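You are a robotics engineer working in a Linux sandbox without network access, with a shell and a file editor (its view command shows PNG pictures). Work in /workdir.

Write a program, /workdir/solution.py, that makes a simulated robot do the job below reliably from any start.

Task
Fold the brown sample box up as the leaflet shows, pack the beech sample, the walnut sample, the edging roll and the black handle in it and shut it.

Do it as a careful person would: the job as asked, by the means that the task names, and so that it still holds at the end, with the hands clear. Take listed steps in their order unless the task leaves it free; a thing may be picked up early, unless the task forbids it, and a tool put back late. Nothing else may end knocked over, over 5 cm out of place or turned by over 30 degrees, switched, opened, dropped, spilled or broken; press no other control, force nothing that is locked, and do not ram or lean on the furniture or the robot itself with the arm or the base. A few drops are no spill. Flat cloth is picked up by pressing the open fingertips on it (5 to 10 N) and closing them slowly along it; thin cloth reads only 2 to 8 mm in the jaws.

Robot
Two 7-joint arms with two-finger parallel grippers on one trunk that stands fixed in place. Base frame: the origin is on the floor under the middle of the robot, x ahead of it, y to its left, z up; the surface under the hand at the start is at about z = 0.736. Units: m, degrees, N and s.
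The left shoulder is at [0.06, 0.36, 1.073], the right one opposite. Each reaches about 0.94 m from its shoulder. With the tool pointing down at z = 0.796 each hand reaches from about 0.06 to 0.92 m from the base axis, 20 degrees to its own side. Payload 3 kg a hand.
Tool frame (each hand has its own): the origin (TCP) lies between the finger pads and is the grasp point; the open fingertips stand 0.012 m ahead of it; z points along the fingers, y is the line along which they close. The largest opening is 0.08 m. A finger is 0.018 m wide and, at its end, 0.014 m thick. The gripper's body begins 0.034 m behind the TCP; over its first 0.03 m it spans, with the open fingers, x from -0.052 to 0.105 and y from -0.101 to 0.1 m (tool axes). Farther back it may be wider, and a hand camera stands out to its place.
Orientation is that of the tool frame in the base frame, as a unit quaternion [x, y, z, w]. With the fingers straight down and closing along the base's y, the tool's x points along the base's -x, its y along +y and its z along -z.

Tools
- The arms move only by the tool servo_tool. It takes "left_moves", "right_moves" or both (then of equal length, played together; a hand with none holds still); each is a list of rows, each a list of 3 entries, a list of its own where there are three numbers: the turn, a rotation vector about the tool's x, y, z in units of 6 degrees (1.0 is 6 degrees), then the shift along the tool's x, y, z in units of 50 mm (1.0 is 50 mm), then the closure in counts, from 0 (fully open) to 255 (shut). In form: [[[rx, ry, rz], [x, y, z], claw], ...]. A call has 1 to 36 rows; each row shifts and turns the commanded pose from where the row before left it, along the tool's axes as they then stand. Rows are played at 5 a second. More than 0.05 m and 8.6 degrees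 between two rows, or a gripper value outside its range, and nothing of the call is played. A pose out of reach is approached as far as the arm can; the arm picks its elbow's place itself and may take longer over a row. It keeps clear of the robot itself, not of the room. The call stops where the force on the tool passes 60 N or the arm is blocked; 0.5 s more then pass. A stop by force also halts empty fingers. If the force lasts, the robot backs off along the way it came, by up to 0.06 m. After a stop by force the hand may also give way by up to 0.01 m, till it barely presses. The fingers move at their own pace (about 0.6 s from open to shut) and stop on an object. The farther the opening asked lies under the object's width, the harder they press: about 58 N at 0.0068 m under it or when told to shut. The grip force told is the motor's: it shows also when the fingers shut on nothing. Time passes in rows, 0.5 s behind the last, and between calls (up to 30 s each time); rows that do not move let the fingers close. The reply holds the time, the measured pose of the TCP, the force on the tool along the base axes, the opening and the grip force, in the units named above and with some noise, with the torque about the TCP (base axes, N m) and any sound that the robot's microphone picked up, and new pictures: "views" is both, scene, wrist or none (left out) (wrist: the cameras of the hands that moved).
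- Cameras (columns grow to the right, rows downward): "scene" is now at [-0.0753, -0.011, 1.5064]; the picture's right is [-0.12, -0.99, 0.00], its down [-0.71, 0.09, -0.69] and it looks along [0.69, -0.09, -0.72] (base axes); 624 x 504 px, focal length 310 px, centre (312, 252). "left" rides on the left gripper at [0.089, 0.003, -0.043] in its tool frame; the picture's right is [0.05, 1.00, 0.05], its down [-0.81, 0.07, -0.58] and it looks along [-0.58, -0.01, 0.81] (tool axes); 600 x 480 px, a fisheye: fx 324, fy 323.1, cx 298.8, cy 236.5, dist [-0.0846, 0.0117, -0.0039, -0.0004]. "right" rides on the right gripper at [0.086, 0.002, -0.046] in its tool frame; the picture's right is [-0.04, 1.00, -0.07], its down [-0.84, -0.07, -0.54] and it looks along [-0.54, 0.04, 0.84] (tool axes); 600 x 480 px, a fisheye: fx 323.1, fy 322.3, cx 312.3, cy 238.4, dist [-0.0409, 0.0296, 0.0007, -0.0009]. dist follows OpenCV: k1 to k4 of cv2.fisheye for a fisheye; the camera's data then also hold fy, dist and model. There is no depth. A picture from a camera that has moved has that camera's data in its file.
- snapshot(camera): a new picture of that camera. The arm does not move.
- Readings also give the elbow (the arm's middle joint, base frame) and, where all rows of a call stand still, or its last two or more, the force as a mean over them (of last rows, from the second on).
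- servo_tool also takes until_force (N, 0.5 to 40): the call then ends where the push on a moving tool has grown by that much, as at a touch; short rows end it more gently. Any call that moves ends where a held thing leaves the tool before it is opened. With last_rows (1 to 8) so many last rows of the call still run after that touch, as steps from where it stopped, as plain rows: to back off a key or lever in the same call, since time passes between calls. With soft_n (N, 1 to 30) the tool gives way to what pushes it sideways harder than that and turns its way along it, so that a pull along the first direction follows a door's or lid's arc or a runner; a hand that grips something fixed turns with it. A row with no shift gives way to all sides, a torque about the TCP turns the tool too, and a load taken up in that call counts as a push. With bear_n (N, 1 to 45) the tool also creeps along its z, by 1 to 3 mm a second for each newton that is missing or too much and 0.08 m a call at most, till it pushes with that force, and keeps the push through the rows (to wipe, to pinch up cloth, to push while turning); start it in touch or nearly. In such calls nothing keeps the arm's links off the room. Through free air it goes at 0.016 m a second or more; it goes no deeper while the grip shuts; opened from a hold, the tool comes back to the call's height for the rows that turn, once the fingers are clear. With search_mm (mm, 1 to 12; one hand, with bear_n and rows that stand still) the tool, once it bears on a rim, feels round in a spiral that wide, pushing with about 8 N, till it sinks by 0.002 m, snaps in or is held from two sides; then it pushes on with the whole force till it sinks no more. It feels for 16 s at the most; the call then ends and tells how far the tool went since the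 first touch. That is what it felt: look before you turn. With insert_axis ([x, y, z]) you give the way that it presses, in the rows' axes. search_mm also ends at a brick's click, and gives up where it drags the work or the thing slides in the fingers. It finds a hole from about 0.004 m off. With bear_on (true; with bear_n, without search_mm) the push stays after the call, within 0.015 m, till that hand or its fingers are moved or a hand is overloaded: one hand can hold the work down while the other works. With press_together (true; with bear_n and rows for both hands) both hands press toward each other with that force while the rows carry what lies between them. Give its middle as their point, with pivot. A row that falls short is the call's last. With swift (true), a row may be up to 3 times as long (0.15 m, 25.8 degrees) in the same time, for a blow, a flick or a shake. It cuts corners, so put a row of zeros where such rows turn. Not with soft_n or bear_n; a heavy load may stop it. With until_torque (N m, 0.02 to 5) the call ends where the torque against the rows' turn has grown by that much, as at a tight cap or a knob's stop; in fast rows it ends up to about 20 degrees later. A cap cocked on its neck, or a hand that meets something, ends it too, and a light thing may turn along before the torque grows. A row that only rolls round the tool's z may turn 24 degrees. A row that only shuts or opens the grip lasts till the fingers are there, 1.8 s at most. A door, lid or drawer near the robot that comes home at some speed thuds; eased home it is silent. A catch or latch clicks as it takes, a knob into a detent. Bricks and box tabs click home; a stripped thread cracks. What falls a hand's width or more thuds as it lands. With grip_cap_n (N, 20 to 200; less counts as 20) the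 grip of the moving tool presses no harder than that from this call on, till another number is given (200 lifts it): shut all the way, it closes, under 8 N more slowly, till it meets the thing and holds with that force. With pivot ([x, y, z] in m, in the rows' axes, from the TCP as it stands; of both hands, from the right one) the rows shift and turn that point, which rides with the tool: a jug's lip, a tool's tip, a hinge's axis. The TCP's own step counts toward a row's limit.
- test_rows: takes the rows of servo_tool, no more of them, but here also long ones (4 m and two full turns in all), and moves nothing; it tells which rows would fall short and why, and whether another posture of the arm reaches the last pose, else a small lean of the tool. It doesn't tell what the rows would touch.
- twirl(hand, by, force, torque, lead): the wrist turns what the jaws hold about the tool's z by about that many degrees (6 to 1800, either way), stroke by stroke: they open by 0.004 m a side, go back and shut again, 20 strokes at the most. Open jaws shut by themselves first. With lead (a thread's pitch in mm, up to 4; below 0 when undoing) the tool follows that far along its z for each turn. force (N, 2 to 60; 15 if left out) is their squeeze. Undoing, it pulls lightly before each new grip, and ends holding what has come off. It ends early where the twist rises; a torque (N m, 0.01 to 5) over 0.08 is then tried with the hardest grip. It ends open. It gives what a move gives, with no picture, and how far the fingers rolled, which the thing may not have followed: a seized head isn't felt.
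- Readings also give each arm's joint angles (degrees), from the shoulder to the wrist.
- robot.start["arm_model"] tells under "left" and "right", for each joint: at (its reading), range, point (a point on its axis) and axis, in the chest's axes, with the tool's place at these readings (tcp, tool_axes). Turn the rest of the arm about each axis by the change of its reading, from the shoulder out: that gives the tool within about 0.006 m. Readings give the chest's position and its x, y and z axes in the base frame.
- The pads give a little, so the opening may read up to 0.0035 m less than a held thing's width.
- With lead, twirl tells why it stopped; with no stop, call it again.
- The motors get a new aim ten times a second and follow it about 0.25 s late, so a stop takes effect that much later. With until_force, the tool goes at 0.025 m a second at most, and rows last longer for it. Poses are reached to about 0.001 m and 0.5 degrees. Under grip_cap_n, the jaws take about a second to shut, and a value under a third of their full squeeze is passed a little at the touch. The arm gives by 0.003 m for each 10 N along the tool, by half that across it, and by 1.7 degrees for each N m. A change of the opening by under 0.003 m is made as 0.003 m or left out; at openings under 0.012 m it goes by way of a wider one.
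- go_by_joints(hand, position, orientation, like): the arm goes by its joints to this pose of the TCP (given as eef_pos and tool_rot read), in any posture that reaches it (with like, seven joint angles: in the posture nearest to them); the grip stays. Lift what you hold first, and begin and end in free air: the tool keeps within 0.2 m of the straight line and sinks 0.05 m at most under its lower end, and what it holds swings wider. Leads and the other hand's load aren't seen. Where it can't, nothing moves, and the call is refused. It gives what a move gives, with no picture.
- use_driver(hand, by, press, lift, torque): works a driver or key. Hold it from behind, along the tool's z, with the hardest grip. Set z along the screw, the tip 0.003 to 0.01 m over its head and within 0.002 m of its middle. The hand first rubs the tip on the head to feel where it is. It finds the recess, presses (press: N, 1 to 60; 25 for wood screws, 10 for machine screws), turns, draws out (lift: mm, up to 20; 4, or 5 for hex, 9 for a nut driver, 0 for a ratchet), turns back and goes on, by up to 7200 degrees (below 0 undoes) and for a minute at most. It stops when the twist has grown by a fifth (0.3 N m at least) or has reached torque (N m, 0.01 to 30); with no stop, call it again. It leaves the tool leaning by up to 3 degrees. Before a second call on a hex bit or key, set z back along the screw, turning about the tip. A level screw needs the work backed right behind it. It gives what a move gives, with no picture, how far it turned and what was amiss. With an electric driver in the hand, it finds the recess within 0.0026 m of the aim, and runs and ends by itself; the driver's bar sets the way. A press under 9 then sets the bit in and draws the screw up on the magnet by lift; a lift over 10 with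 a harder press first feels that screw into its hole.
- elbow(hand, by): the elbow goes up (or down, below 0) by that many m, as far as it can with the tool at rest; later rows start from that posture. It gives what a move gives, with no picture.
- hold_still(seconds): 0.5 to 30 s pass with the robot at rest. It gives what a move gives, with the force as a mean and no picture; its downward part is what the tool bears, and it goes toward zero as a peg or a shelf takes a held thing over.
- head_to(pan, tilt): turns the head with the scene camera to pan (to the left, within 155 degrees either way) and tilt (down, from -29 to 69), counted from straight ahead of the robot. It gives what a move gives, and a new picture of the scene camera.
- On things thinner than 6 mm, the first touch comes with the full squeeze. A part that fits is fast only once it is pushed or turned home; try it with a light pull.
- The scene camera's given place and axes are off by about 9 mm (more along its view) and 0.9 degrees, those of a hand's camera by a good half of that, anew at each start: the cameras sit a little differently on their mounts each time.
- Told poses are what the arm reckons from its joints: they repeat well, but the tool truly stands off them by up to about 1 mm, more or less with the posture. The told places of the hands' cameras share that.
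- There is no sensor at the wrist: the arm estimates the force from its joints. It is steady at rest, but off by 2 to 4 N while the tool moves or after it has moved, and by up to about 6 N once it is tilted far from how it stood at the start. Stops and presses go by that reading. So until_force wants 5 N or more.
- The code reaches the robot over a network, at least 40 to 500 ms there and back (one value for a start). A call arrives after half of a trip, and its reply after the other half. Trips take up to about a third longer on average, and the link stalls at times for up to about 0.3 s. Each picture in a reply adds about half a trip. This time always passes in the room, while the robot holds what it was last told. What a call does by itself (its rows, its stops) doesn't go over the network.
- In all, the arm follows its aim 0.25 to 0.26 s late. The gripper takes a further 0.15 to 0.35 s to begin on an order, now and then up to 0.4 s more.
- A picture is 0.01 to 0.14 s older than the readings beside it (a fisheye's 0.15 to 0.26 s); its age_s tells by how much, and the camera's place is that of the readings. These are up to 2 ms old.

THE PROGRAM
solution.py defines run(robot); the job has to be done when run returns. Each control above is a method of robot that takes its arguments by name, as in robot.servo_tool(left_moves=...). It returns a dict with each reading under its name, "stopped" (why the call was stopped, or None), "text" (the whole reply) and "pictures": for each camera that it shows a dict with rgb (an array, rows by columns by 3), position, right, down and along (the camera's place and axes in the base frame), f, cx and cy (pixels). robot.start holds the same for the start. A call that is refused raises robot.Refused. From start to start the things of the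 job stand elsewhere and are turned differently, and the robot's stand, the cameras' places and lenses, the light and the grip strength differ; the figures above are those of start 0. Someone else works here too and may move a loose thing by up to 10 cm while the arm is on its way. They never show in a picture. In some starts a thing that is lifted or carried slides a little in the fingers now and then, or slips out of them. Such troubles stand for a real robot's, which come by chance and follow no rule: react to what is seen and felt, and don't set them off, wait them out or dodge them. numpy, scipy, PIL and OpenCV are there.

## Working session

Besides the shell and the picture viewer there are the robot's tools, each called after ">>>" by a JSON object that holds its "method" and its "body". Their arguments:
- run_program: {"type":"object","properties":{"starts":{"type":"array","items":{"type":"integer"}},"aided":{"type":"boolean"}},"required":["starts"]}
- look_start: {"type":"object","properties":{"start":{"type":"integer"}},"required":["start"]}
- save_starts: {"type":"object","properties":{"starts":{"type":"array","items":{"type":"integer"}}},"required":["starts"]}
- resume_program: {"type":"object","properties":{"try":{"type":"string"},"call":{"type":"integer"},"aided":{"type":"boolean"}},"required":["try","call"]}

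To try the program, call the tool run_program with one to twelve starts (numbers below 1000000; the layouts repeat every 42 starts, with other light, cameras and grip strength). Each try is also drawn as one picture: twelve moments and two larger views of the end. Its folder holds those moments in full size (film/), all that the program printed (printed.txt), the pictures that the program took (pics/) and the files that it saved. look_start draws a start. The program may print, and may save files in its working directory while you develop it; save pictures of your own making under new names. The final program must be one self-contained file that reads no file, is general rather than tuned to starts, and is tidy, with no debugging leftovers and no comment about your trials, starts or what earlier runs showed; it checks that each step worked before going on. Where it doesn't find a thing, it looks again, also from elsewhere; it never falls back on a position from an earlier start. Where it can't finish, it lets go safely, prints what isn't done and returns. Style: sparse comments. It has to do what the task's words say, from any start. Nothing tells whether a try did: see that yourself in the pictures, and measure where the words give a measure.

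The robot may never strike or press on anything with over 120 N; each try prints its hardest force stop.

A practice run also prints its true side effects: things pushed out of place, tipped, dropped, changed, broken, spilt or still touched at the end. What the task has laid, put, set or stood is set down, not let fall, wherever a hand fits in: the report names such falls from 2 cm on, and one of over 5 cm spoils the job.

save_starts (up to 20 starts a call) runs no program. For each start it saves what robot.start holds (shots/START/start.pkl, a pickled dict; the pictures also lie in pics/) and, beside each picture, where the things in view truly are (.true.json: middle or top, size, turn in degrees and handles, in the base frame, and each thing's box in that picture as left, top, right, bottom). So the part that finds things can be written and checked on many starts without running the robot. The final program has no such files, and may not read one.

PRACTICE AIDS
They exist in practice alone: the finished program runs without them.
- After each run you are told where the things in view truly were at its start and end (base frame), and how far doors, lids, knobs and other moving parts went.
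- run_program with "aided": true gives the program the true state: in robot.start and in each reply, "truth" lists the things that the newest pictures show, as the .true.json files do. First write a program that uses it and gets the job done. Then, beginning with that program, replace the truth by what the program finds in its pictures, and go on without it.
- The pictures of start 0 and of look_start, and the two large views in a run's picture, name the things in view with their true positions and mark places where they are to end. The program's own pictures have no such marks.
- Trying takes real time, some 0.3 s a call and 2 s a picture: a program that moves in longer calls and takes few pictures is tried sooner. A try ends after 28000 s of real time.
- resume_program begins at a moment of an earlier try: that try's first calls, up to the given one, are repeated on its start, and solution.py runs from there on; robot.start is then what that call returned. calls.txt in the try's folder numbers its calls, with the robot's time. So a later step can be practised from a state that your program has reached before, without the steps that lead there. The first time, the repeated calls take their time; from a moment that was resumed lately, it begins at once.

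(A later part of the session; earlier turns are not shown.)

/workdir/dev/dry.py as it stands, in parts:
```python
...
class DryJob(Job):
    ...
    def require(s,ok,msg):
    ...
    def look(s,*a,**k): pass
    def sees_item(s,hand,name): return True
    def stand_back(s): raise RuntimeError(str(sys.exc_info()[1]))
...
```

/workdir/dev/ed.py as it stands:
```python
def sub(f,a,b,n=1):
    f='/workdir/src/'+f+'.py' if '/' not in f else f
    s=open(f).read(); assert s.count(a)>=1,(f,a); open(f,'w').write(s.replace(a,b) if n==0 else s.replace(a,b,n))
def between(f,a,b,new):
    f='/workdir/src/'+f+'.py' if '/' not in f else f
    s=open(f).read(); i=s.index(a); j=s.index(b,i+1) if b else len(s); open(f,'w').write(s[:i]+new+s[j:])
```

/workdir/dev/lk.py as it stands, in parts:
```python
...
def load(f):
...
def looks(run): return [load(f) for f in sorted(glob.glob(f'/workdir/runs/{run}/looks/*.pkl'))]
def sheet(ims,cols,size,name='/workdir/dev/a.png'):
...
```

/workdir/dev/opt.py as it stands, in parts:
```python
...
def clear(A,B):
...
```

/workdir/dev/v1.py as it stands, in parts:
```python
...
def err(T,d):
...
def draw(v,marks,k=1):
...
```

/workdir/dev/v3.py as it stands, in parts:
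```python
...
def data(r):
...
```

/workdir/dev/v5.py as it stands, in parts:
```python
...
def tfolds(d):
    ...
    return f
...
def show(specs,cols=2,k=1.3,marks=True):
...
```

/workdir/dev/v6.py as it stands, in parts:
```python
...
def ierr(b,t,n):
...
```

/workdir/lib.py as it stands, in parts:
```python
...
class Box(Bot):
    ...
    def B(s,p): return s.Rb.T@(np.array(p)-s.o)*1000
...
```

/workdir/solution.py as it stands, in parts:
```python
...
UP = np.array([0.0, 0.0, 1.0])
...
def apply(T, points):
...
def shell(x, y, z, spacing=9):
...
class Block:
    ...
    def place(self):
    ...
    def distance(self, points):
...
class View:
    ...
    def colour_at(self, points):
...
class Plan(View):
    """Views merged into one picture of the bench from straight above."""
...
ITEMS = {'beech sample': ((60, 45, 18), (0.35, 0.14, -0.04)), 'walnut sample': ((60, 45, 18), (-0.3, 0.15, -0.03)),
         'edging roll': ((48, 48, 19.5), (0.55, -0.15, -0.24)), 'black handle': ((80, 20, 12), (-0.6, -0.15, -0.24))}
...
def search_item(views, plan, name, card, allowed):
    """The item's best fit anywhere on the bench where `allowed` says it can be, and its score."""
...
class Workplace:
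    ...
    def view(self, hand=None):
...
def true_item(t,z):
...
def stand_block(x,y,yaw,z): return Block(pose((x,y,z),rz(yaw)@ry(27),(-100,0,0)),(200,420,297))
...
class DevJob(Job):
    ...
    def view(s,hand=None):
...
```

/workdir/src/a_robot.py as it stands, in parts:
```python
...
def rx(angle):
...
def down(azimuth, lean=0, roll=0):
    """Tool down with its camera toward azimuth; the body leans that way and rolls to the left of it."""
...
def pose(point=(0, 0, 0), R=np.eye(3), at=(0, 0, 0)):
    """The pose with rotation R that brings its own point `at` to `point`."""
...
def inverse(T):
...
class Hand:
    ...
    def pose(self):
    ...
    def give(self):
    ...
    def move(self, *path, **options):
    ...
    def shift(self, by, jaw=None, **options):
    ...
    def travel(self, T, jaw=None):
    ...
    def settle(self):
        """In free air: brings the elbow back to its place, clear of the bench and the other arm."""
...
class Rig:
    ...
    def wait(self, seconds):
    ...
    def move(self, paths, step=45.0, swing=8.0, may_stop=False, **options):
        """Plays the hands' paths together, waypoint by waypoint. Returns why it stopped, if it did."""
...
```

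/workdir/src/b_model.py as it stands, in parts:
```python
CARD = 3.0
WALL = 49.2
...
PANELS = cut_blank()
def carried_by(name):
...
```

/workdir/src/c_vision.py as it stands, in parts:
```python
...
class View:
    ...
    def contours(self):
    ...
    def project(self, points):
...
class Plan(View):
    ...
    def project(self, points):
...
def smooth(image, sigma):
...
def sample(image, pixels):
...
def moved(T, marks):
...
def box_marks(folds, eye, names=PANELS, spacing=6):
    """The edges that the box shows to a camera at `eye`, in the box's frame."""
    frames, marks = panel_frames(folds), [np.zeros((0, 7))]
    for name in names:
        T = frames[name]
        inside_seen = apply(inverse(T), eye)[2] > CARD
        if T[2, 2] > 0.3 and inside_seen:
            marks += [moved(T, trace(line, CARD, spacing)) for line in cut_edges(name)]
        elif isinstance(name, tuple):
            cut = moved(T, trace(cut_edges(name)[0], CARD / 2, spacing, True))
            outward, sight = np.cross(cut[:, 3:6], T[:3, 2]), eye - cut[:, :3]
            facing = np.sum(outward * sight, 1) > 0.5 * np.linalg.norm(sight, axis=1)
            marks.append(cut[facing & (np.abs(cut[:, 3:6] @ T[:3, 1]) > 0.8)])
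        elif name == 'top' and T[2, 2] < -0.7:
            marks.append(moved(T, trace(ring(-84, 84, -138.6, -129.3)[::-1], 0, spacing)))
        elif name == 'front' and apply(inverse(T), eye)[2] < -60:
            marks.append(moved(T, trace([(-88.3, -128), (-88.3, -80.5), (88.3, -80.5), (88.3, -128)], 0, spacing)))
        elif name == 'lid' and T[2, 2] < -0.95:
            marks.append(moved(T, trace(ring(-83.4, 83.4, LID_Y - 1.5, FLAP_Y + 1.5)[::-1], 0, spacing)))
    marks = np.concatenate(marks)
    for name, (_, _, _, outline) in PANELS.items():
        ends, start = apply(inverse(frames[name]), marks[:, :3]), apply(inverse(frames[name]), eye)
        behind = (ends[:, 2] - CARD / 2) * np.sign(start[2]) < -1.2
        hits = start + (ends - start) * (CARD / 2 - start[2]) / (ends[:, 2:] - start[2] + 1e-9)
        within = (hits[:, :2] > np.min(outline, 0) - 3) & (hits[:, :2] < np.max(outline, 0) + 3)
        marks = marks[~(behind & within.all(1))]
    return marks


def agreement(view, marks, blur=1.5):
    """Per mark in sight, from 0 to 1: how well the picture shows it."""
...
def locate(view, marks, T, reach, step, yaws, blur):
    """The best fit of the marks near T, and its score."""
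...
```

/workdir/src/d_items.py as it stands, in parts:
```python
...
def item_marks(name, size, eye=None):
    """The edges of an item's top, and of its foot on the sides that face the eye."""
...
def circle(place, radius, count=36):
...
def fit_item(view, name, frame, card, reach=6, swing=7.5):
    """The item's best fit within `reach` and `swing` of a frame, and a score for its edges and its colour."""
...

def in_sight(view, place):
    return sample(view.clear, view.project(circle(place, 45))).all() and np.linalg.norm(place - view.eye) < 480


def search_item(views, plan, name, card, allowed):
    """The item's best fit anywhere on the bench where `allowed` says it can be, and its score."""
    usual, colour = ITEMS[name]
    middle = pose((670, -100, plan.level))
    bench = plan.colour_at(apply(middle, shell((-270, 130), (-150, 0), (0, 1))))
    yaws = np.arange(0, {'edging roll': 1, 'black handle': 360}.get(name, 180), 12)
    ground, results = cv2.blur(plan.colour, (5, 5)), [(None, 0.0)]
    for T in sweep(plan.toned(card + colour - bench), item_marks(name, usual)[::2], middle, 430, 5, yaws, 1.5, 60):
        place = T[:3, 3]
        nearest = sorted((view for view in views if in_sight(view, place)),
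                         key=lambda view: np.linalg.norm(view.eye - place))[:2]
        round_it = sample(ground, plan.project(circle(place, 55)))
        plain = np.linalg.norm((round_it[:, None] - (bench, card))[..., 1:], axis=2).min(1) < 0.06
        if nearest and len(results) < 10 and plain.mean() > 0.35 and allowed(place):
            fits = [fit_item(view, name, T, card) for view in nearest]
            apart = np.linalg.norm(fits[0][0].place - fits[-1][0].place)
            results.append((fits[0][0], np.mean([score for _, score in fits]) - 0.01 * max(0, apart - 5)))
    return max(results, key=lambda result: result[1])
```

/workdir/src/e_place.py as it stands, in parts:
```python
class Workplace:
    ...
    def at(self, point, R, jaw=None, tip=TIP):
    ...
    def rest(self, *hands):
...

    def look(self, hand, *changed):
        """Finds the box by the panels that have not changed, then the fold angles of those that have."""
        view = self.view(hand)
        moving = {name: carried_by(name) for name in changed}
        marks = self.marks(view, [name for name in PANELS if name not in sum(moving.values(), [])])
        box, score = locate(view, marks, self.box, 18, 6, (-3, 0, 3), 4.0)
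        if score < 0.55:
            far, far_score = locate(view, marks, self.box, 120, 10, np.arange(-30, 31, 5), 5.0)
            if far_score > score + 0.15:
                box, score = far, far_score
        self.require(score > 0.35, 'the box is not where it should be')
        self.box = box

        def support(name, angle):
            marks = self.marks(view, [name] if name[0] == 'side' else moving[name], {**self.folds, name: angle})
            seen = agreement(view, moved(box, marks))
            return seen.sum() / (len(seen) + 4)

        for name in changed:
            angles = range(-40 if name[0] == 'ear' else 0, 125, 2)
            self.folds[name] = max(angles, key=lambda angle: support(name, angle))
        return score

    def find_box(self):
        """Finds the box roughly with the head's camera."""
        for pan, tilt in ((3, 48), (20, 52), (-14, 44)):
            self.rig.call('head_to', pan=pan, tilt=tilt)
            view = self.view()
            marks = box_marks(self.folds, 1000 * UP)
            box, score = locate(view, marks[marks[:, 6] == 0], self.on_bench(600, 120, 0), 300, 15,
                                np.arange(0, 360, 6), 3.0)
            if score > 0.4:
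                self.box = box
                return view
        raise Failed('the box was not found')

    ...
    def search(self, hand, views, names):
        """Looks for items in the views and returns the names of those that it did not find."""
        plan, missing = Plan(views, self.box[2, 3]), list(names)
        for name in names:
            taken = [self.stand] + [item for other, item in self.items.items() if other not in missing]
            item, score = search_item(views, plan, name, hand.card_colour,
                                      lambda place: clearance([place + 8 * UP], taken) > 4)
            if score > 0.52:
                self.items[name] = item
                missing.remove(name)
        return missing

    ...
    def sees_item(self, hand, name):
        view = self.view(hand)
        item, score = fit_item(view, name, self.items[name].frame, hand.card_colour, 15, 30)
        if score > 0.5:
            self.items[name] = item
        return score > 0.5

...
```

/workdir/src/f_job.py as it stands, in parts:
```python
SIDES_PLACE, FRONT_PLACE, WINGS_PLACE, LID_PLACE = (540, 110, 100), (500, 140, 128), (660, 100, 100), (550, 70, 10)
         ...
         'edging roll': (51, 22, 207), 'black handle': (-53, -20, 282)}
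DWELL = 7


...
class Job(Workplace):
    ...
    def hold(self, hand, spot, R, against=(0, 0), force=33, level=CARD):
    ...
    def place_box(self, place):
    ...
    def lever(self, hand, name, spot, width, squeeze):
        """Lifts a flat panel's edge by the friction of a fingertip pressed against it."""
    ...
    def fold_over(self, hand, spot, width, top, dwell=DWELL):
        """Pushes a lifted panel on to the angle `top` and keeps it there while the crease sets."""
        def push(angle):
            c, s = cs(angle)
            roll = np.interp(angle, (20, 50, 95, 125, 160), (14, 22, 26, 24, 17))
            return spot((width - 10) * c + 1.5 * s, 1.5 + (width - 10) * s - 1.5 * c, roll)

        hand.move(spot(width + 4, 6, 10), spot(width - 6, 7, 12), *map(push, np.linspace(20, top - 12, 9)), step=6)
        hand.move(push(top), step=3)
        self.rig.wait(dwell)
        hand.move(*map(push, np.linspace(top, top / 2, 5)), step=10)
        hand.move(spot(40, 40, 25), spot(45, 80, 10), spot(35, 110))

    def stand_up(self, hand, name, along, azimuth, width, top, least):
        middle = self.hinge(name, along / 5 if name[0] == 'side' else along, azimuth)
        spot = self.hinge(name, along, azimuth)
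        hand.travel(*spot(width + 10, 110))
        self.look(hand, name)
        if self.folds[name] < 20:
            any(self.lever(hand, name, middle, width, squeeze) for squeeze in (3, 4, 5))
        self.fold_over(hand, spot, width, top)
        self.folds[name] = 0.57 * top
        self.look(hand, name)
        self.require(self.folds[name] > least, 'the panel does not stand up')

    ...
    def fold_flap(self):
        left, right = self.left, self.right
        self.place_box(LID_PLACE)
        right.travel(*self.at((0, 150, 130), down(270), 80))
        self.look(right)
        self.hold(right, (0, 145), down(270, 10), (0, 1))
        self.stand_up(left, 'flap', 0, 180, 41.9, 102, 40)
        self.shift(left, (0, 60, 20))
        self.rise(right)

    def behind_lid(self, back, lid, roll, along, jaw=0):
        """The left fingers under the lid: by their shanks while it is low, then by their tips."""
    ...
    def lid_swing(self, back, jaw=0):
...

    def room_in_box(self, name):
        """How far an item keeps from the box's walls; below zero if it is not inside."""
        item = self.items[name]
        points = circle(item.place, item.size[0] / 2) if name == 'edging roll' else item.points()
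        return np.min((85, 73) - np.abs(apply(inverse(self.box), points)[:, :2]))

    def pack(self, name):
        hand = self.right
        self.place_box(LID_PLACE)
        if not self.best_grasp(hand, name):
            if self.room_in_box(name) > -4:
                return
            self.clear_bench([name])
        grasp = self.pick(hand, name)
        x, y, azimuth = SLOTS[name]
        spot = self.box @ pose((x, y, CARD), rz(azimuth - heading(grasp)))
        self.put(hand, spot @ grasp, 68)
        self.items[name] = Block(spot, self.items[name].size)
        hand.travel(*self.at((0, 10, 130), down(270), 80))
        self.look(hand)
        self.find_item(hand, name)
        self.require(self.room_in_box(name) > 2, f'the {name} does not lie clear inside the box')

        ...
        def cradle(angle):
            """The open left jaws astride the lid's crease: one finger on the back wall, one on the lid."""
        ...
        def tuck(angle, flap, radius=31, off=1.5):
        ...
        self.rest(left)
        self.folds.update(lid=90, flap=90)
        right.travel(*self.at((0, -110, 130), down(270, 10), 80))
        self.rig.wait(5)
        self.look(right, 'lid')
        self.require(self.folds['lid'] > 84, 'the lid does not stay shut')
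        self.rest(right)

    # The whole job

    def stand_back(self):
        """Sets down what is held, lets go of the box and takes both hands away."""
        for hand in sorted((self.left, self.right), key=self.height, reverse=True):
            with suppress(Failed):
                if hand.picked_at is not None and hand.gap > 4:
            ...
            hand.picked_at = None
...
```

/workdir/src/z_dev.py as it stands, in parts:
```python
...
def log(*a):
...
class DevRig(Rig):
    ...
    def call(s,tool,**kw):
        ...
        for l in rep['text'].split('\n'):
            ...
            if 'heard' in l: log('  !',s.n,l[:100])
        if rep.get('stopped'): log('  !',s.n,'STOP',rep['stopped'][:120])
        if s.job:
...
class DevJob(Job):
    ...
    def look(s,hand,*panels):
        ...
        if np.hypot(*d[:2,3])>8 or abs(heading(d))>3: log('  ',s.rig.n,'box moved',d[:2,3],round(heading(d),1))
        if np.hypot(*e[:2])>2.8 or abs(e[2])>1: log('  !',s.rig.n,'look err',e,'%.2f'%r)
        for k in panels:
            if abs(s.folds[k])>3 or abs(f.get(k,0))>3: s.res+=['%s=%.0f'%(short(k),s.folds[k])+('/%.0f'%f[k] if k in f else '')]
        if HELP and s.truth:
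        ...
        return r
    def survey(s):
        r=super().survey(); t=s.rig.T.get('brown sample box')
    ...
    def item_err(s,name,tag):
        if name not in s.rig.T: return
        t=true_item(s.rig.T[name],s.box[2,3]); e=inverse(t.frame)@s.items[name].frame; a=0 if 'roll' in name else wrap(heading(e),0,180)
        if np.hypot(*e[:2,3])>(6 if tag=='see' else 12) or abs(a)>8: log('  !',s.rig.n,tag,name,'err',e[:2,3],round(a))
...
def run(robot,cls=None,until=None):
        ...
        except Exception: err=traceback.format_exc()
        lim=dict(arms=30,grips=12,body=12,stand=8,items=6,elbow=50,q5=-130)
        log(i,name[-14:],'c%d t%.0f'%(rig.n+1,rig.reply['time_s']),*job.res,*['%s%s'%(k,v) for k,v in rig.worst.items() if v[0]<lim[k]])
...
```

```bash
cd /workdir && cat > dev/v4.py <<'E'
import sys; sys.path.insert(0,'/workdir/dev')
from v3 import *
from v6 import ierr
import solution as SO
ST=pickle.load(open('/workdir/dev/stands.pkl','rb')); ALL=[]; f0=SO.fit_item
def spy(*a): r=f0(*a); ALL.append(r); return r
SO.fit_item=spy
def prep(r):
    if r<'055': L,B=data(r)
    else:
        L=looks(r); d=[d for d in L if d['stage']!='finding the things' and d['hand']=='right'][0]; B=d['box']
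        for e in L: e['mount']=d['mount']
    H=[d for d in L if d['kind']=='hover' and d['hand']=='right' and d['stage']=='finding the things']; V=[view(d,d['mount']) for d in H]
    plan=Plan(V,B[2,3]); card=plan.colour_at(apply(B,shell((-70,70),(-70,70),(0,1))))
    return L,B,V,plan,card
if __name__=='__main__':
  for r in sorted(map(os.path.basename,glob.glob('/workdir/runs/'+sys.argv[1]))):
    if r=='054_start18' or r=='053_start18': continue
    t0=time.time(); L,B,V,plan,card=prep(r); T=[d for d in L if d['stage']=='finding the things'][-1]['T']
    st=stand_block(*ST[int(r[9:])%42],B[2,3]); out=r[9:]
    for n in ITEMS:
        ALL.clear(); t=true_item(T[n],B[2,3]); b,s=search_item(V,plan,n,card,lambda p:st.distance([p+8*UP])>4)
        wrong=max([(sc,bb.place[:2].round()) for bb,sc in ALL if np.linalg.norm(bb.place-t.place)>25]+[(0,'')],key=lambda x:x[0])
        out+=' | %s %.2f/%.2f %.0f'%(n[:2],s,wrong[0],np.hypot(*ierr(b,t,n)[:2]) if b else -1)+(str(wrong[1]) if wrong[0]>s-.15 else '')
    print(out,'%.0fs'%(time.time()-t0))
E
python3 dev/v4.py '05[345]*'; grep -n "" runs/055_start2/trace.txt | sed -n '585,608p' | cut -d: -f2- | cut -c1-170; grep -n "" runs/055_start3/trace.txt | sed -n '570,600p' | cut -d: -f2- | cut -c1-170
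```

```text
1 | be 0.79/0.57 1 | wa 0.72/0.26 1 | ed 0.85/0.00 1 | bl 0.52/0.26 2 6s
2 | be 0.67/0.44 2 | wa 0.73/0.06 1 | ed 0.78/0.17 2 | bl 0.61/0.33 1 6s
4 | be 0.88/0.49 0 | wa 0.84/0.50 1 | ed 0.92/0.00 2 | bl 0.54/0.54 468[ 691. -471.] 6s
13 | be 0.84/0.46 1 | wa 0.76/0.54 1 | ed 0.91/0.00 1 | bl 0.67/0.34 0 6s
14 | be 0.86/0.45 1 | wa 0.78/0.49 1 | ed 0.91/0.22 1 | bl 0.61/0.38 2 6s
15 | be 0.84/0.53 1 | wa 0.71/0.44 1 | ed 0.88/0.00 1 | bl 0.67/0.32 1 6s
17 | be 0.83/0.45 0 | wa 0.80/0.49 0 | ed 0.90/0.00 1 | bl 0.63/0.48 1 6s
21 | be 0.82/0.46 0 | wa 0.68/0.28 2 | ed 0.88/0.24 1 | bl 0.57/0.35 4 6s
23 | be 0.83/0.43 2 | wa 0.88/0.48 2 | ed 0.89/0.00 2 | bl 0.74/0.24 1 6s
25 | be 0.77/0.57 0 | wa 0.64/0.31 1 | ed 0.86/0.00 1 | bl 0.53/0.40 1[810. 181.] 6s
31 | be 0.83/0.35 0 | wa 0.71/0.39 1 | ed 0.91/0.17 2 | bl 0.69/0.38 1 6s
5 | be 0.84/0.61 1 | wa 0.80/0.35 1 | ed 0.87/0.00 1 | bl 0.71/0.37 2 6s
8 | be 0.83/0.52 1 | wa 0.78/0.39 2 | ed 0.90/0.00 0 | bl 0.57/0.53 1[ 484. -516.] 6s
9 | be 0.86/0.55 0 | wa 0.83/0.40 2 | ed 0.89/0.00 2 | bl 0.67/0.38 0 6s
0 | be 0.82/0.41 1 | wa 0.76/0.53 0 | ed 0.90/0.00 1 | bl 0.53/0.11 5 6s
15 | be 0.85/0.54 1 | wa 0.73/0.42 1 | ed 0.88/0.00 2 | bl 0.67/0.38 2 6s
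2 | be 0.66/0.46 2 | wa 0.73/0.09 1 | ed 0.77/0.15 2 | bl 0.60/0.34 2 6s
21 | be 0.82/0.48 1 | wa 0.68/0.27 3 | ed 0.88/0.22 1 | bl 0.56/0.34 3 6s
3 | be 0.86/0.63 2 | wa 0.66/0.27 3 | ed 0.89/0.33 2 | bl 0.65/0.37 3 6s
9 | be 0.86/0.52 0 | wa 0.82/0.38 2 | ed 0.88/0.00 2 | bl 0.66/0.23 0 6s
585 travel servo t998
586 settle go_by t1001
587 touch servo t1002 r:e -0.0 -0.8 -0.7
588 touch servo t1004 r:e -0.3 -0.7 2.9 r:F -2 -0 8
589 hold servo t1005 r:e -0.4 -0.6 6.7 r:F -4 -1 18
590 hold servo t1006 r:e 0.9 -0.5 4.0 r:F 0 -0 11
591 shut servo t1011 back=88 lid=5
592 shut servo t1013 back=90 lid=29 l:e -0.8 0.3 0.6 l:F 2 3 0
593 shut servo t1014 lid=48
594 shut hold_ t1018
595 shut servo t1019 flap=58 l:F -2 3 0 r:e 0.0 -1.5 -0.5 r:F 1 -1 -2
596 shut servo t1020
597 shut servo t1021 lid=62 box -1 -5 2 y-1 t0
598 shut servo t1022
599 view hold_ t1024
600 view snaps t1024
601 shut servo t1025 lid=66 box 2 -1 2 y-1 t0
602 shut servo t1027 r:g30.7
603 shut servo t1030 back=85 lid=73 flap=93 box 1 2 2 y-1 t0
604 shut servo t1031 lid=76 flap=90
605 shut servo t1032 lid=78 flap=88
606 shut servo t1033 back=87 box 1 4 2 y-1 t0 l:e -0.2 -0.2 2.9 l:F -2 2 5
607 shut servo t1034 back=89 lid=76 flap=89 l:e -0.0 -1.3 6.2
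608 stand_back snaps t1034
571 settle go_by t942
572 shut servo t946 back=87 lid=5
573 shut servo t948 back=90 lid=28 l:e -0.2 1.0 0.0
574 shut servo t950 lid=47
575 shut hold_ t953
576 shut servo t954 box 0 -2 -1 y-0 t0 r:e -0.1 -1.0 -0.1 r:F 1 -3 -0
577 shut servo t955
578 shut servo t956 lid=60 box -1 -7 -1 y-0 t0 l:e -0.1 0.2 1.3
579 shut servo t957
580 view hold_ t958
581 view snaps t958
582 shut servo t959 lid=63 box -0 -2 -1 y-0 t0
583 shut servo t961 r:g49.8
584 shut servo t964 lid=68 flap=89 box -3 7 -1 y-1 t0
585 shut servo t965 lid=71 flap=86
586 shut servo t966 lid=74 flap=81 box -2 9 -1 y-1 t0 l:e 0.4 1.1 -0.3
587 shut servo t967 lid=75 flap=78 l:e -0.2 0.2 0.9
588 shut servo t968 lid=79 flap=65
589 shut servo t969 flap=60
590 shut servo t970 lid=86 flap=36 l:e 0.1 -0.4 3.0 l:F -2 -0 8
591 shut hold_ t978
592 shut servo t978 ear++=90 ear-+=90 back=86 lid=76 flap=48 l:e -0.9 0.0 0.1 l:F 1 -1 -0
593 rise servo t979 back=78 lid=59
594 rest servo t983 l:e 0.4 -0.9 0.6
595 travel servo t984
596 settle go_by t985
597 shut hold_ t991
598 view hold_ t992
599 view snaps t992
600 stand_back snaps t992 lid=52 box 1 -0 -1 y-1 t0
601 stand_back snaps t992
```

```bash
cd /workdir && cat > dev/v9.py <<'E'
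import sys; sys.path.insert(0,'/workdir/dev')
from v4 import *
ims=[]; n='black handle'; VS=[]
def spy2(*a): r=f0(*a); VS.append((a[0],*r)); return r
SO.fit_item=spy2
for r in sys.argv[1:]:
    L,B,V,plan,card=prep(r); T=[d for d in L if d['stage']=='finding the things'][-1]['T']; VS.clear()
    st=stand_block(*ST[int(r[9:])%42],B[2,3]); t=true_item(T[n],B[2,3]); search_item(V,plan,n,card,lambda p:st.distance([p+8*UP])>4)
    for good in (1,0):
        v,b,s=max([x for x in VS if (np.linalg.norm(x[1].place-t.place)<25)==good],key=lambda x:x[2])
        im=draw(v,moved(b.frame,item_marks(n,b.size,apply(inverse(b.frame),v.eye))),3); c=((np.array([599,479])-v.project(b.place))*3).astype(int).clip(195,(1800-195,1440-195))
        ims.append((im[c[1]-195:c[1]+195,c[0]-195:c[0]+195],'%s %.2f %s'%(r,s,t.size.round())))
sheet(ims,4,(390,390))
E
python3 dev/v9.py 053_start4 054_start8 054_start25 055_start0
```

```text
(no output)
```

View /workdir/dev/a.png

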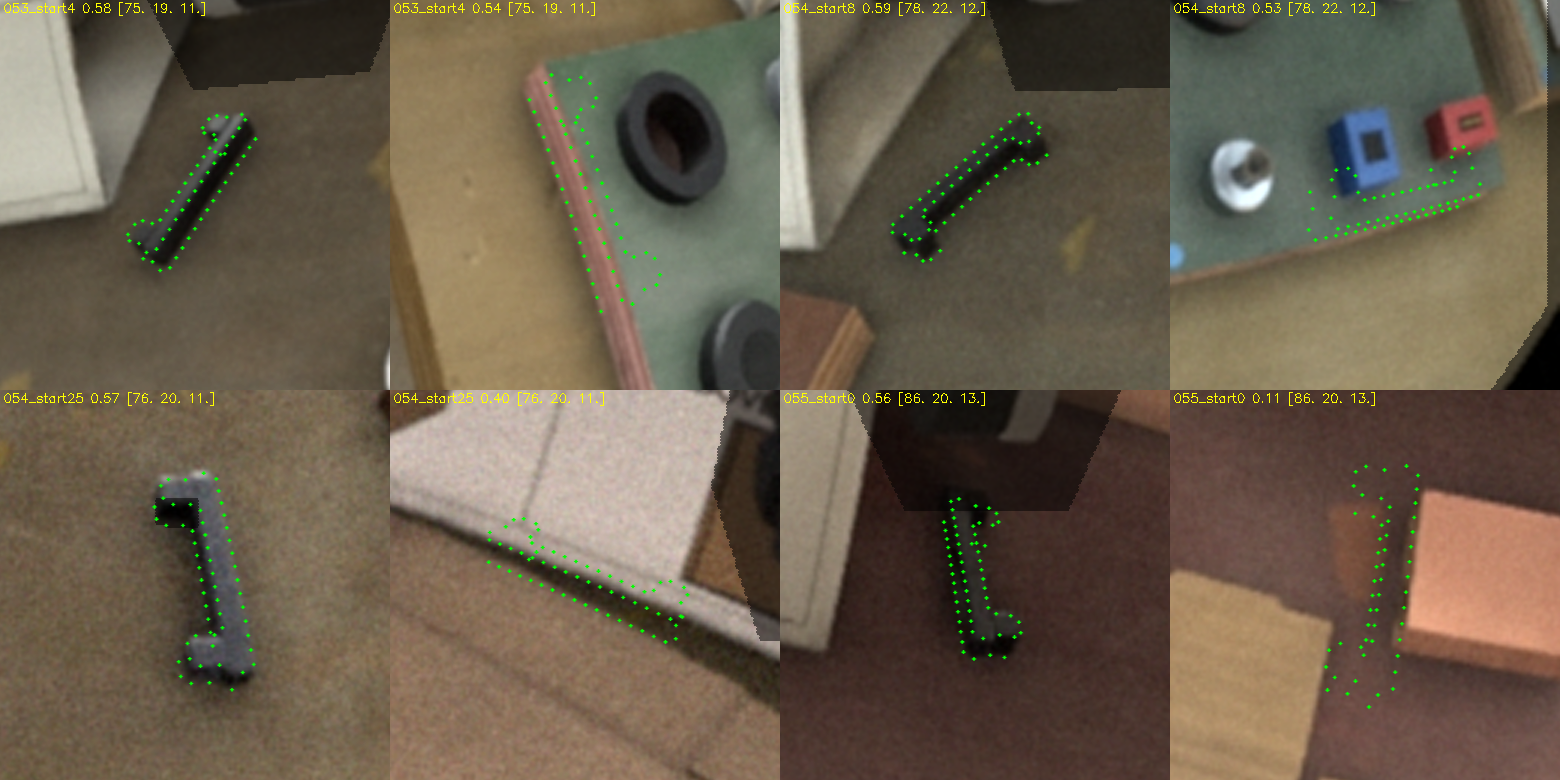

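```bash
cd /workdir && python3 - <<'E'
import sys; sys.path.insert(0,'dev')
from ed import *
between('d_items',"            fits = [fit_item","    return max(results","""            items, scores = zip(*(fit_item(view, name, T, card) for view in nearest))
            apart = np.linalg.norm(items[0].place - items[-1].place)
            doubt = 0.01 * max(0, apart - 5) + max(0, edges_run_on(nearest[0], name, items[0]) - 0.15)
            results.append((items[0], np.mean(scores) - doubt))
""")
sub('d_items',"def in_sight(","""def edges_run_on(view, name, item):
    \"\"\"How far the edges go on past the item's ends, as those of a longer thing would.\"\"\"
    marks = item_marks(name, item.size, apply(inverse(item.frame), view.eye))
    ends = [item.frame @ pose((s * item.size[0], 0, 0)) for s in (1, -1)]
    return max(agreement(view.contours, moved(T, marks), 2.0).sum() for T in ends) / len(marks)


def in_sight(""")
sub('e_place',"if score > 0.52:","if score > 0.45:")
sub('e_place',"""        if score > 0.5:
            self.items[name] = item
        return score > 0.5""","""        if score > 0.42:
            self.items[name] = item
        return score > 0.42""")
sub('/workdir/dev/v4.py',"SO.fit_item=spy","""SO.fit_item=spy; e0=SO.edges_run_on
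def spy3(*a):
    r=e0(*a); ALL[-2:]=[(b,s-max(0,r-.15)) for b,s in ALL[-2:]]; return r
SO.edges_run_on=spy3""")
between('f_job',"    def room_in_box","    def pack",'''    def room_in_box(self, name):
        """How far an item keeps from the back wall and from where the wings and the flap will be."""
        item = self.items[name]
        points = circle(item.place, item.size[0] / 2) if name == 'edging roll' else item.points()
        return np.min((80, 73) - np.abs(apply(inverse(self.box), points)[:, :2] - (0, 5)))

''')
sub('f_job',"if self.room_in_box(name) > -4:","if self.room_in_box(name) > -10:")
sub('f_job',"self.require(self.room_in_box(name) > 2,","self.require(self.room_in_box(name) > -2,")
sub('z_dev',"a=0 if 'roll' in name else","a=0 if 'sample' not in name else")
E
dev/build; python3 dev/v4.py '05[345]*' | sed 's/|.*| bl/bl/' | tr '\n' ';'; grep -h "^3\(2[2-9]\|30\) " runs/055_start3/trace.txt | cut -c1-150;  grep -h "^\(8[89]\|9[0-6]\) " runs/055_start15/trace.txt | cut -c1-150; ls runs/055_start15/looks runs/055_start3/looks | tr '\n' ' ' | sed 's/.pkl//g'
```

```text
1 bl 0.52/0.24 2 6s;2 bl 0.61/0.29 1 6s;4 bl 0.50/0.24 2 6s;13 bl 0.67/0.30 0 6s;14 bl 0.61/0.28 2 6s;15 bl 0.67/0.14 1 6s;17 bl 0.63/0.38 1 6s;21 bl 0.57/0.15 4 6s;23 bl 0.74/0.01 1 6s;25 bl 0.53/0.18 1 6s;31 bl 0.69/0.23 1 6s;5 bl 0.71/0.12 2 6s;8 bl 0.57/0.47 1[ 484. -516.] 6s;9 bl 0.67/0.37 0 6s;0 bl 0.53/0.11 5 6s;15 bl 0.67/0.11 2 6s;2 bl 0.60/0.30 2 6s;21 bl 0.56/0.05 3 6s;3 bl 0.65/0.27 3 6s;9 bl 0.66/0.23 0 6s;322 lever servo t554 wing-=18 r:e -1.0 -0.1 0.7 r:F -1 -2 1
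323 fold_over servo t558 wing-=144
324 fold_over servo t560 wing-=157
325 fold_over hold_ t567
326 fold_over servo t570 wing-=93
327 fold_over servo t571 r:e -4.8 -0.3 -10.9
328 view hold_ t572 r:e 0.6 0.3 0.2
329 view snaps t572
330 fold_wing servo t573
88 fold_over servo t148 side-=139 ear--=-9 ear-+=-9 r:e -2.5 0.9 4.6 r:F -6 -6 7
89 fold_over servo t149 side-=146 ear--=-24 ear-+=-24 l:F 4 2 29 r:e -3.0 1.2 7.6 r:F -7 -9 15
90 fold_over hold_ t156 side-=152 ear--=-49 ear-+=-49 r:e -1.4 1.5 5.1 r:F -5 -5 9
91 fold_over servo t159 side-=89 ear--=-24 ear-+=-24 r:e -0.3 0.7 0.2 r:F 2 -1 0
92 fold_over servo t161
93 view hold_ t162
94 view snaps t162
95 fold_side servo t163
96 rise servo t164 box -2 -0 2 y-0 t0 l:e -0.1 -0.6 0.4 l:F 0 0 -0
runs/055_start15/looks: 004 008 011 014 023 027 030 033 036 039 045 048 060 066 068 072 079 094 102 114 118 125 140 148 165 171 188 194 211 216 233 238 248 256 279 287 297 301 308 322 330 337 351 359 369 372 380 396 402 419 425 428 440 442  runs/055_start3/looks: 004 007 010 013 023 027 030 033 036 039 045 048 060 066 068 072 080 102 110 121 124 131 146 154 171 177 194 200 217 222 239 244 254 263 286 294 304 308 315 329 337 344 359 367 377 380 388 403 409 426 432 435 447 449 454 457 463 468 471 474 477 480 483 486 489 492 496 501 504 517 519 524 527 539 541 546 549 561 563 581 599 
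```

```bash
cd /workdir && python3 - <<'E'
import sys; sys.path.insert(0,'dev')
from v5 import *
show([('055_start15',94),('055_start15',79),('055_start3',359),('055_start15',233),('055_start21',236),('055_start3',599)],3,0.87)
E
```

```text
(no output)
```

View /workdir/dev/a.png

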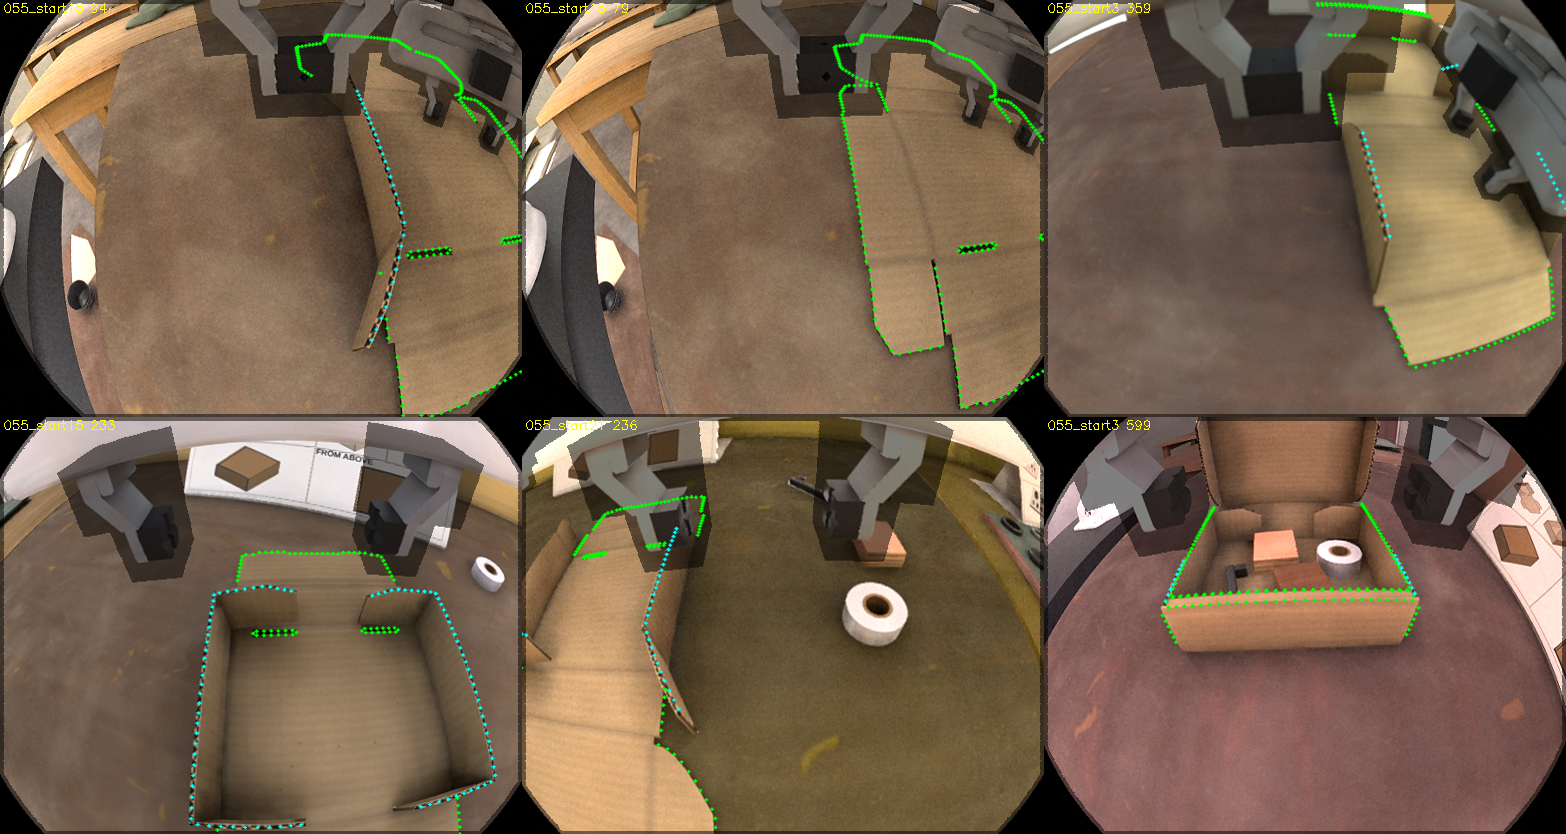

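```bash
cd /workdir && python3 - <<'E'
import sys; sys.path.insert(0,'dev')
from ed import *
sub('c_vision',"if T[2, 2] > 0.3 and inside_seen:","if T[2, 2] > (0.7 if isinstance(name, tuple) else 0.3) and inside_seen:")
sub('d_items',"np.mean(scores) - doubt))","np.mean(scores) - doubt - 0.3 * max(0, 0.7 - plain.mean())))")
between('e_place',"    def look(self","    def find_box(",'''    def fold_angle(self, view, name, angles):
        def support(angle):
            marks = self.marks(view, [name] if name[0] == 'side' else carried_by(name), {**self.folds, name: angle})
            seen = agreement(view, moved(self.box, marks))
            return seen.sum() / (len(seen) + 4) - 1e-4 * abs(angle - self.folds[name])

        return max(angles, key=support)

    def look(self, hand, *changed):
        """Finds the box by the panels that have not changed, then the fold angles of those that have."""
        view = self.view(hand)
        loose = [('side', s) for s in (1, -1) if self.folds['side', s] > 45 > self.folds['front']]
        moving = [name for parent in (*changed, *loose) for name in carried_by(parent)]
        marks = self.marks(view, [name for name in PANELS if name not in moving])
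        box, score = locate(view, marks, self.box, 18, 6, (-3, 0, 3), 4.0)
        if score < 0.55:
            far, far_score = locate(view, marks, self.box, 120, 10, np.arange(-30, 31, 5), 5.0)
            if far_score > score + 0.15:
                box, score = far, far_score
        self.score = score
        self.require(score > 0.35, 'the box is not where it should be')
        self.box = box
        for name in changed:
            self.folds[name] = self.fold_angle(view, name, range(-40 if name[0] == 'ear' else 0, 125, 2))
        return view

''')
sub('z_dev',"e,'%.2f'%r)","e,'%.2f'%s.score)")
E
cat > dev/v10.py <<'E'
import sys; sys.path.insert(0,'/workdir/dev')
from v5 import *
class W(Workplace):
    def __init__(s,d): s.box=d['box']; s.folds=dict(d['folds']); s.v=view(d,d['mount'])
    def view(s,h): return s.v
    def require(s,*a): pass
R={}
for r in sorted(glob.glob('/workdir/runs/'+sys.argv[1])):
    cnt={}
    for d in looks(os.path.basename(r)):
        if d['kind']!='look': continue
        w=W(d); st=d['stage'].split()[-2 if 'wall' in d['stage'] else -1][:5]; cnt[st]=cnt.get(st,0)+1
        if w.folds['front']>45: w.folds.update({n:90 for p in (('side',1),('side',-1)) for n in carried_by(p)})
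        w.look(None,*d['panels']); e=err(w.box,d); f=tfolds(d)
        R.setdefault((st,cnt[st]),[]).append((np.hypot(*e[:2]),abs(e[2]),w.score,max([abs(w.folds[k]-f[k]) for k in d['panels']]+[0]),d['run'][9:]+':%d'%d['n']))
for k,v in R.items():
    a=np.array([x[:4] for x in v]); 
    if np.nanmax(a[:,0])>2.5 or a[:,2].min()<.65 or a[:,3].max()>6: print(*k,'e %.1f/%.1f'%(np.nanmean(a[:,0]),np.nanmax(a[:,0])),v[np.nanargmax(a[:,0])][4],'y %.1f s %.2f a %.0f'%(np.nanmax(a[:,1]),a[:,2].min(),a[:,3].max()))
E
dev/build; python3 dev/v10.py '055*'
```

```text
sides 3 e 2.1/4.3 15:79 y 1.2 s 0.80 a 12
sides 6 e 1.8/3.7 3:121 y 0.4 s 0.88 a 0
sides 7 e 1.1/3.1 3:124 y 0.4 s 0.86 a 0
sides 8 e 2.0/3.0 3:131 y 0.3 s 0.73 a 10
ears 2 e 1.2/2.9 3:171 y 0.3 s 0.82 a 2
ears 6 e 1.2/2.9 3:217 y 0.2 s 0.93 a 2
front 1 e 1.2/2.8 3:244 y 0.5 s 0.92 a 0
front 2 e 1.1/2.9 3:254 y 0.3 s 0.86 a 0
wings 2 e 1.1/2.7 3:304 y 0.2 s 0.73 a 0
wings 4 e 1.5/2.7 3:315 y 0.1 s 0.76 a 1
wings 5 e 1.4/2.5 3:329 y 0.1 s 0.77 a 2
flap 4 e 2.3/3.7 2:422 y 0.6 s 0.59 a 18
flap 5 e 2.7/3.8 9:524 y 0.5 s 0.69 a 3
box 1 e 3.0/6.8 9:654 y 1.2 s 0.28 a 0
box 2 e 2.0/2.0 3:599 y 0.3 s 0.74 a 90
```

```bash
cd /workdir && python3 - <<'E'
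import sys; sys.path.insert(0,'dev')
from ed import *
sub('f_job',"""        self.look(hand, name)
        if self.folds[name] < 20:
            any(self.lever(hand, name, middle, width, squeeze) for squeeze in (3, 4, 5))
        self.fold_over(hand, spot, width, top)
        self.folds[name] = 0.57 * top
""","""        if self.folds[name] < 30:
            any(self.lever(hand, name, middle, width, squeeze) for squeeze in (3, 4, 5))
        self.folds[name] = 0.57 * top
        self.fold_over(hand, spot, width, top)
""")
sub('f_job',"spot(45, 80, 10), spot(35, 110))","spot(45, 80, 10), spot(42, 110, 10))")
between('f_job',"        self.place_box(LID_PLACE)\n        right.travel(*self.at((0, -110, 130), down(270, 40), 60))","    # The whole job",'''        if self.folds['lid'] < 10:
            self.place_box(LID_PLACE)
        right.travel(*self.at((0, -130, 130), down(270, 40), 60))
        self.hold(right, (0, -79), down(270, 40), force=12, level=WALL + CARD)
        left.settle()
        self.folds.update(AJAR)
        left.move(self.at((0, 340, 110), rx(-45) @ down(180), 0),
                  *[self.lid_swing(back, np.interp(back, (40, 80), (0, 80))) for back in range(25, 91, 5)])
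        left.move(*[self.behind_lid(90, lid, 58, 84, 80) for lid in range(5, 31, 5)])
        left.move(*map(cradle, (125, 130, 135, 139)), step=6)
        self.rig.wait(3)
        self.shift(right, (0, 0, 8))
        right.move(self.at((0, -150, 90), down(270, 35), 0), self.at((0, -150, 165), down(270, 25)))
        left.move(*map(cradle, (144, 150, 157)), step=4)
        right.move(tuck(147, 200, off=12), tuck(157, 200, off=12), step=12)
        right.move(*[tuck(157, flap) for flap in (210, 220, 230, 240, 250, 258, 266)], step=4)
        for angle, flap, radius in ((160, 269, 31), (163, 271, 29), (166, 272, 22), (169, 272, 15)):
            self.rig.move({left: [cradle(angle)], right: [tuck(angle, flap, radius)]}, step=3)
            self.require(left.give[2] < 5, 'the lid jams')
        self.shift(right, (0, -30, 15))
        left.move(cradle(175), cradle(180), step=3)
        self.rig.wait(DWELL)
        self.shift(left, (0, 10, 25))
        self.rest(left)
        right.travel(*self.at((0, -110, 130), down(270, 10), 80))
        self.rig.wait(5)
        self.require(self.is_shut(right), 'the lid does not stay shut')
        self.rest(right)

    def is_shut(self, hand):
        """Whether the lid lies level and hides all that is in the box."""
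        self.folds.update(back=90, lid=90, flap=90)
        view = self.look(hand, 'lid')
        face = view.project(apply(self.box, shell((-70, 70), (-60, 70), (WALL, WALL + CARD), 1.5)))
        self.clutter = np.linalg.norm(sample(smooth(view.contours.field, 2), face), axis=1).mean()
        if self.clutter > 0.04:
            self.folds.update(AJAR)
        return self.folds['lid'] > 85

''')
sub('f_job',"DWELL = 7\n","AJAR = {'back': 78, 'lid': 52, 'flap': 58}\nDWELL = 7\n")
sub('z_dev',"    def survey(s):","""    def is_shut(s,h):
        r=super().is_shut(h); log('   clutter %.3f'%s.clutter); return r
    def survey(s):""")
sub('z_dev',"        if rep.get('stopped'): log(","        if rep.get('stopped') and s.n>20: log(")
sub('z_dev',"np.hypot(*e[:2])>2.8 or abs(e[2])>1:","np.hypot(*e[:2])>3.5 or abs(e[2])>1.3:")
sub('z_dev',"            if abs(s.folds[k])>3 or abs(f.get(k,0))>3: s.res+=","            if abs(s.folds[k]-f.get(k,s.folds[k]))>4 or k=='lid': s.res+=")
sub('z_dev',"lim=dict(arms=30,grips=12,body=12,","lim=dict(arms=25,grips=8,body=10,")
sub('z_dev',"rep['stopped'][:120])","rep['stopped'][:70])")
E
cat > dev/p <<'E'
#!/usr/bin/env python3
import sys,glob,re,os
for r in sorted(glob.glob('/workdir/runs/*'),key=lambda r:[int(x) for x in re.findall(r'\d+',r)])[-int((sys.argv+[1])[1]):]:
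    f=r+'/log.txt' if os.path.exists(r+'/log.txt') else r+'/printed.txt'; out='== '+os.path.basename(r)+': '
    for l in open(f):
        m=re.match(r'(\d+) .* (c\d+) t\d+(.*)',l)
        out+=('[%s %s%s] '%m.groups() if m else '\n'+l.rstrip()+' ')
    print(out)
E
dev/build "RETRY=True"; dev/d "[15]" 17 1900 | sed 's/[0-9]* lding the ears//g' | tail -c 600; python3 - <<'E'
import sys; sys.path.insert(0,'/workdir/dev')
from v5 import *
d=L('055_start3',599); v=view(d,d['mount']); face=v.project(apply(d['box'], shell((-70, 70), (-60, 70), (WALL, WALL + CARD), 1.5)))
print(np.linalg.norm(sample(smooth(v.contours.field, 2), face), axis=1).mean())
E
```

```text
st recent call last):   File "/workdir/solution.py", line 1659, in run     try: err=job.attempt(step)              ~~~~~~~~~~~^^^^^^   File "/workdir/solution.py", line 1506, in attempt     step()     ~~~~^^   File "/workdir/solution.py", line 1442, in shut     self.require(self.is_shut(right), 'the lid does not stay shut')                  ~~~~~~~~~~~~^^^^^^^   File "/workdir/solution.py", line 1449, in is_shut     face = view.project(apply(self.box, shell((-70, 70), (-60, 70), (WALL, WALL + CARD), 1.5)))            ^^^^^^^^^^^^ AttributeError: 'NoneType' object has no attribute 'project'   
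0.12858967
```

```bash
cd /workdir && sed -i 's/^    def sees_item(s,hand,name): return True/&\n    def is_shut(s,h): return True/' dev/dry.py && dev/d "[15]" 17 1900 | sed 's/[0-9]* lding the ears//g' | tail -c 300
```

```text
start 15 1  redg:-0 2  3      8 the front wall 9  the lid wings 10  the lid wings 11 g the lid flap 12  the back wall 13 e beech sample 14  walnut sample 15 he edging roll 16 e black handle 17 utting the box  
```

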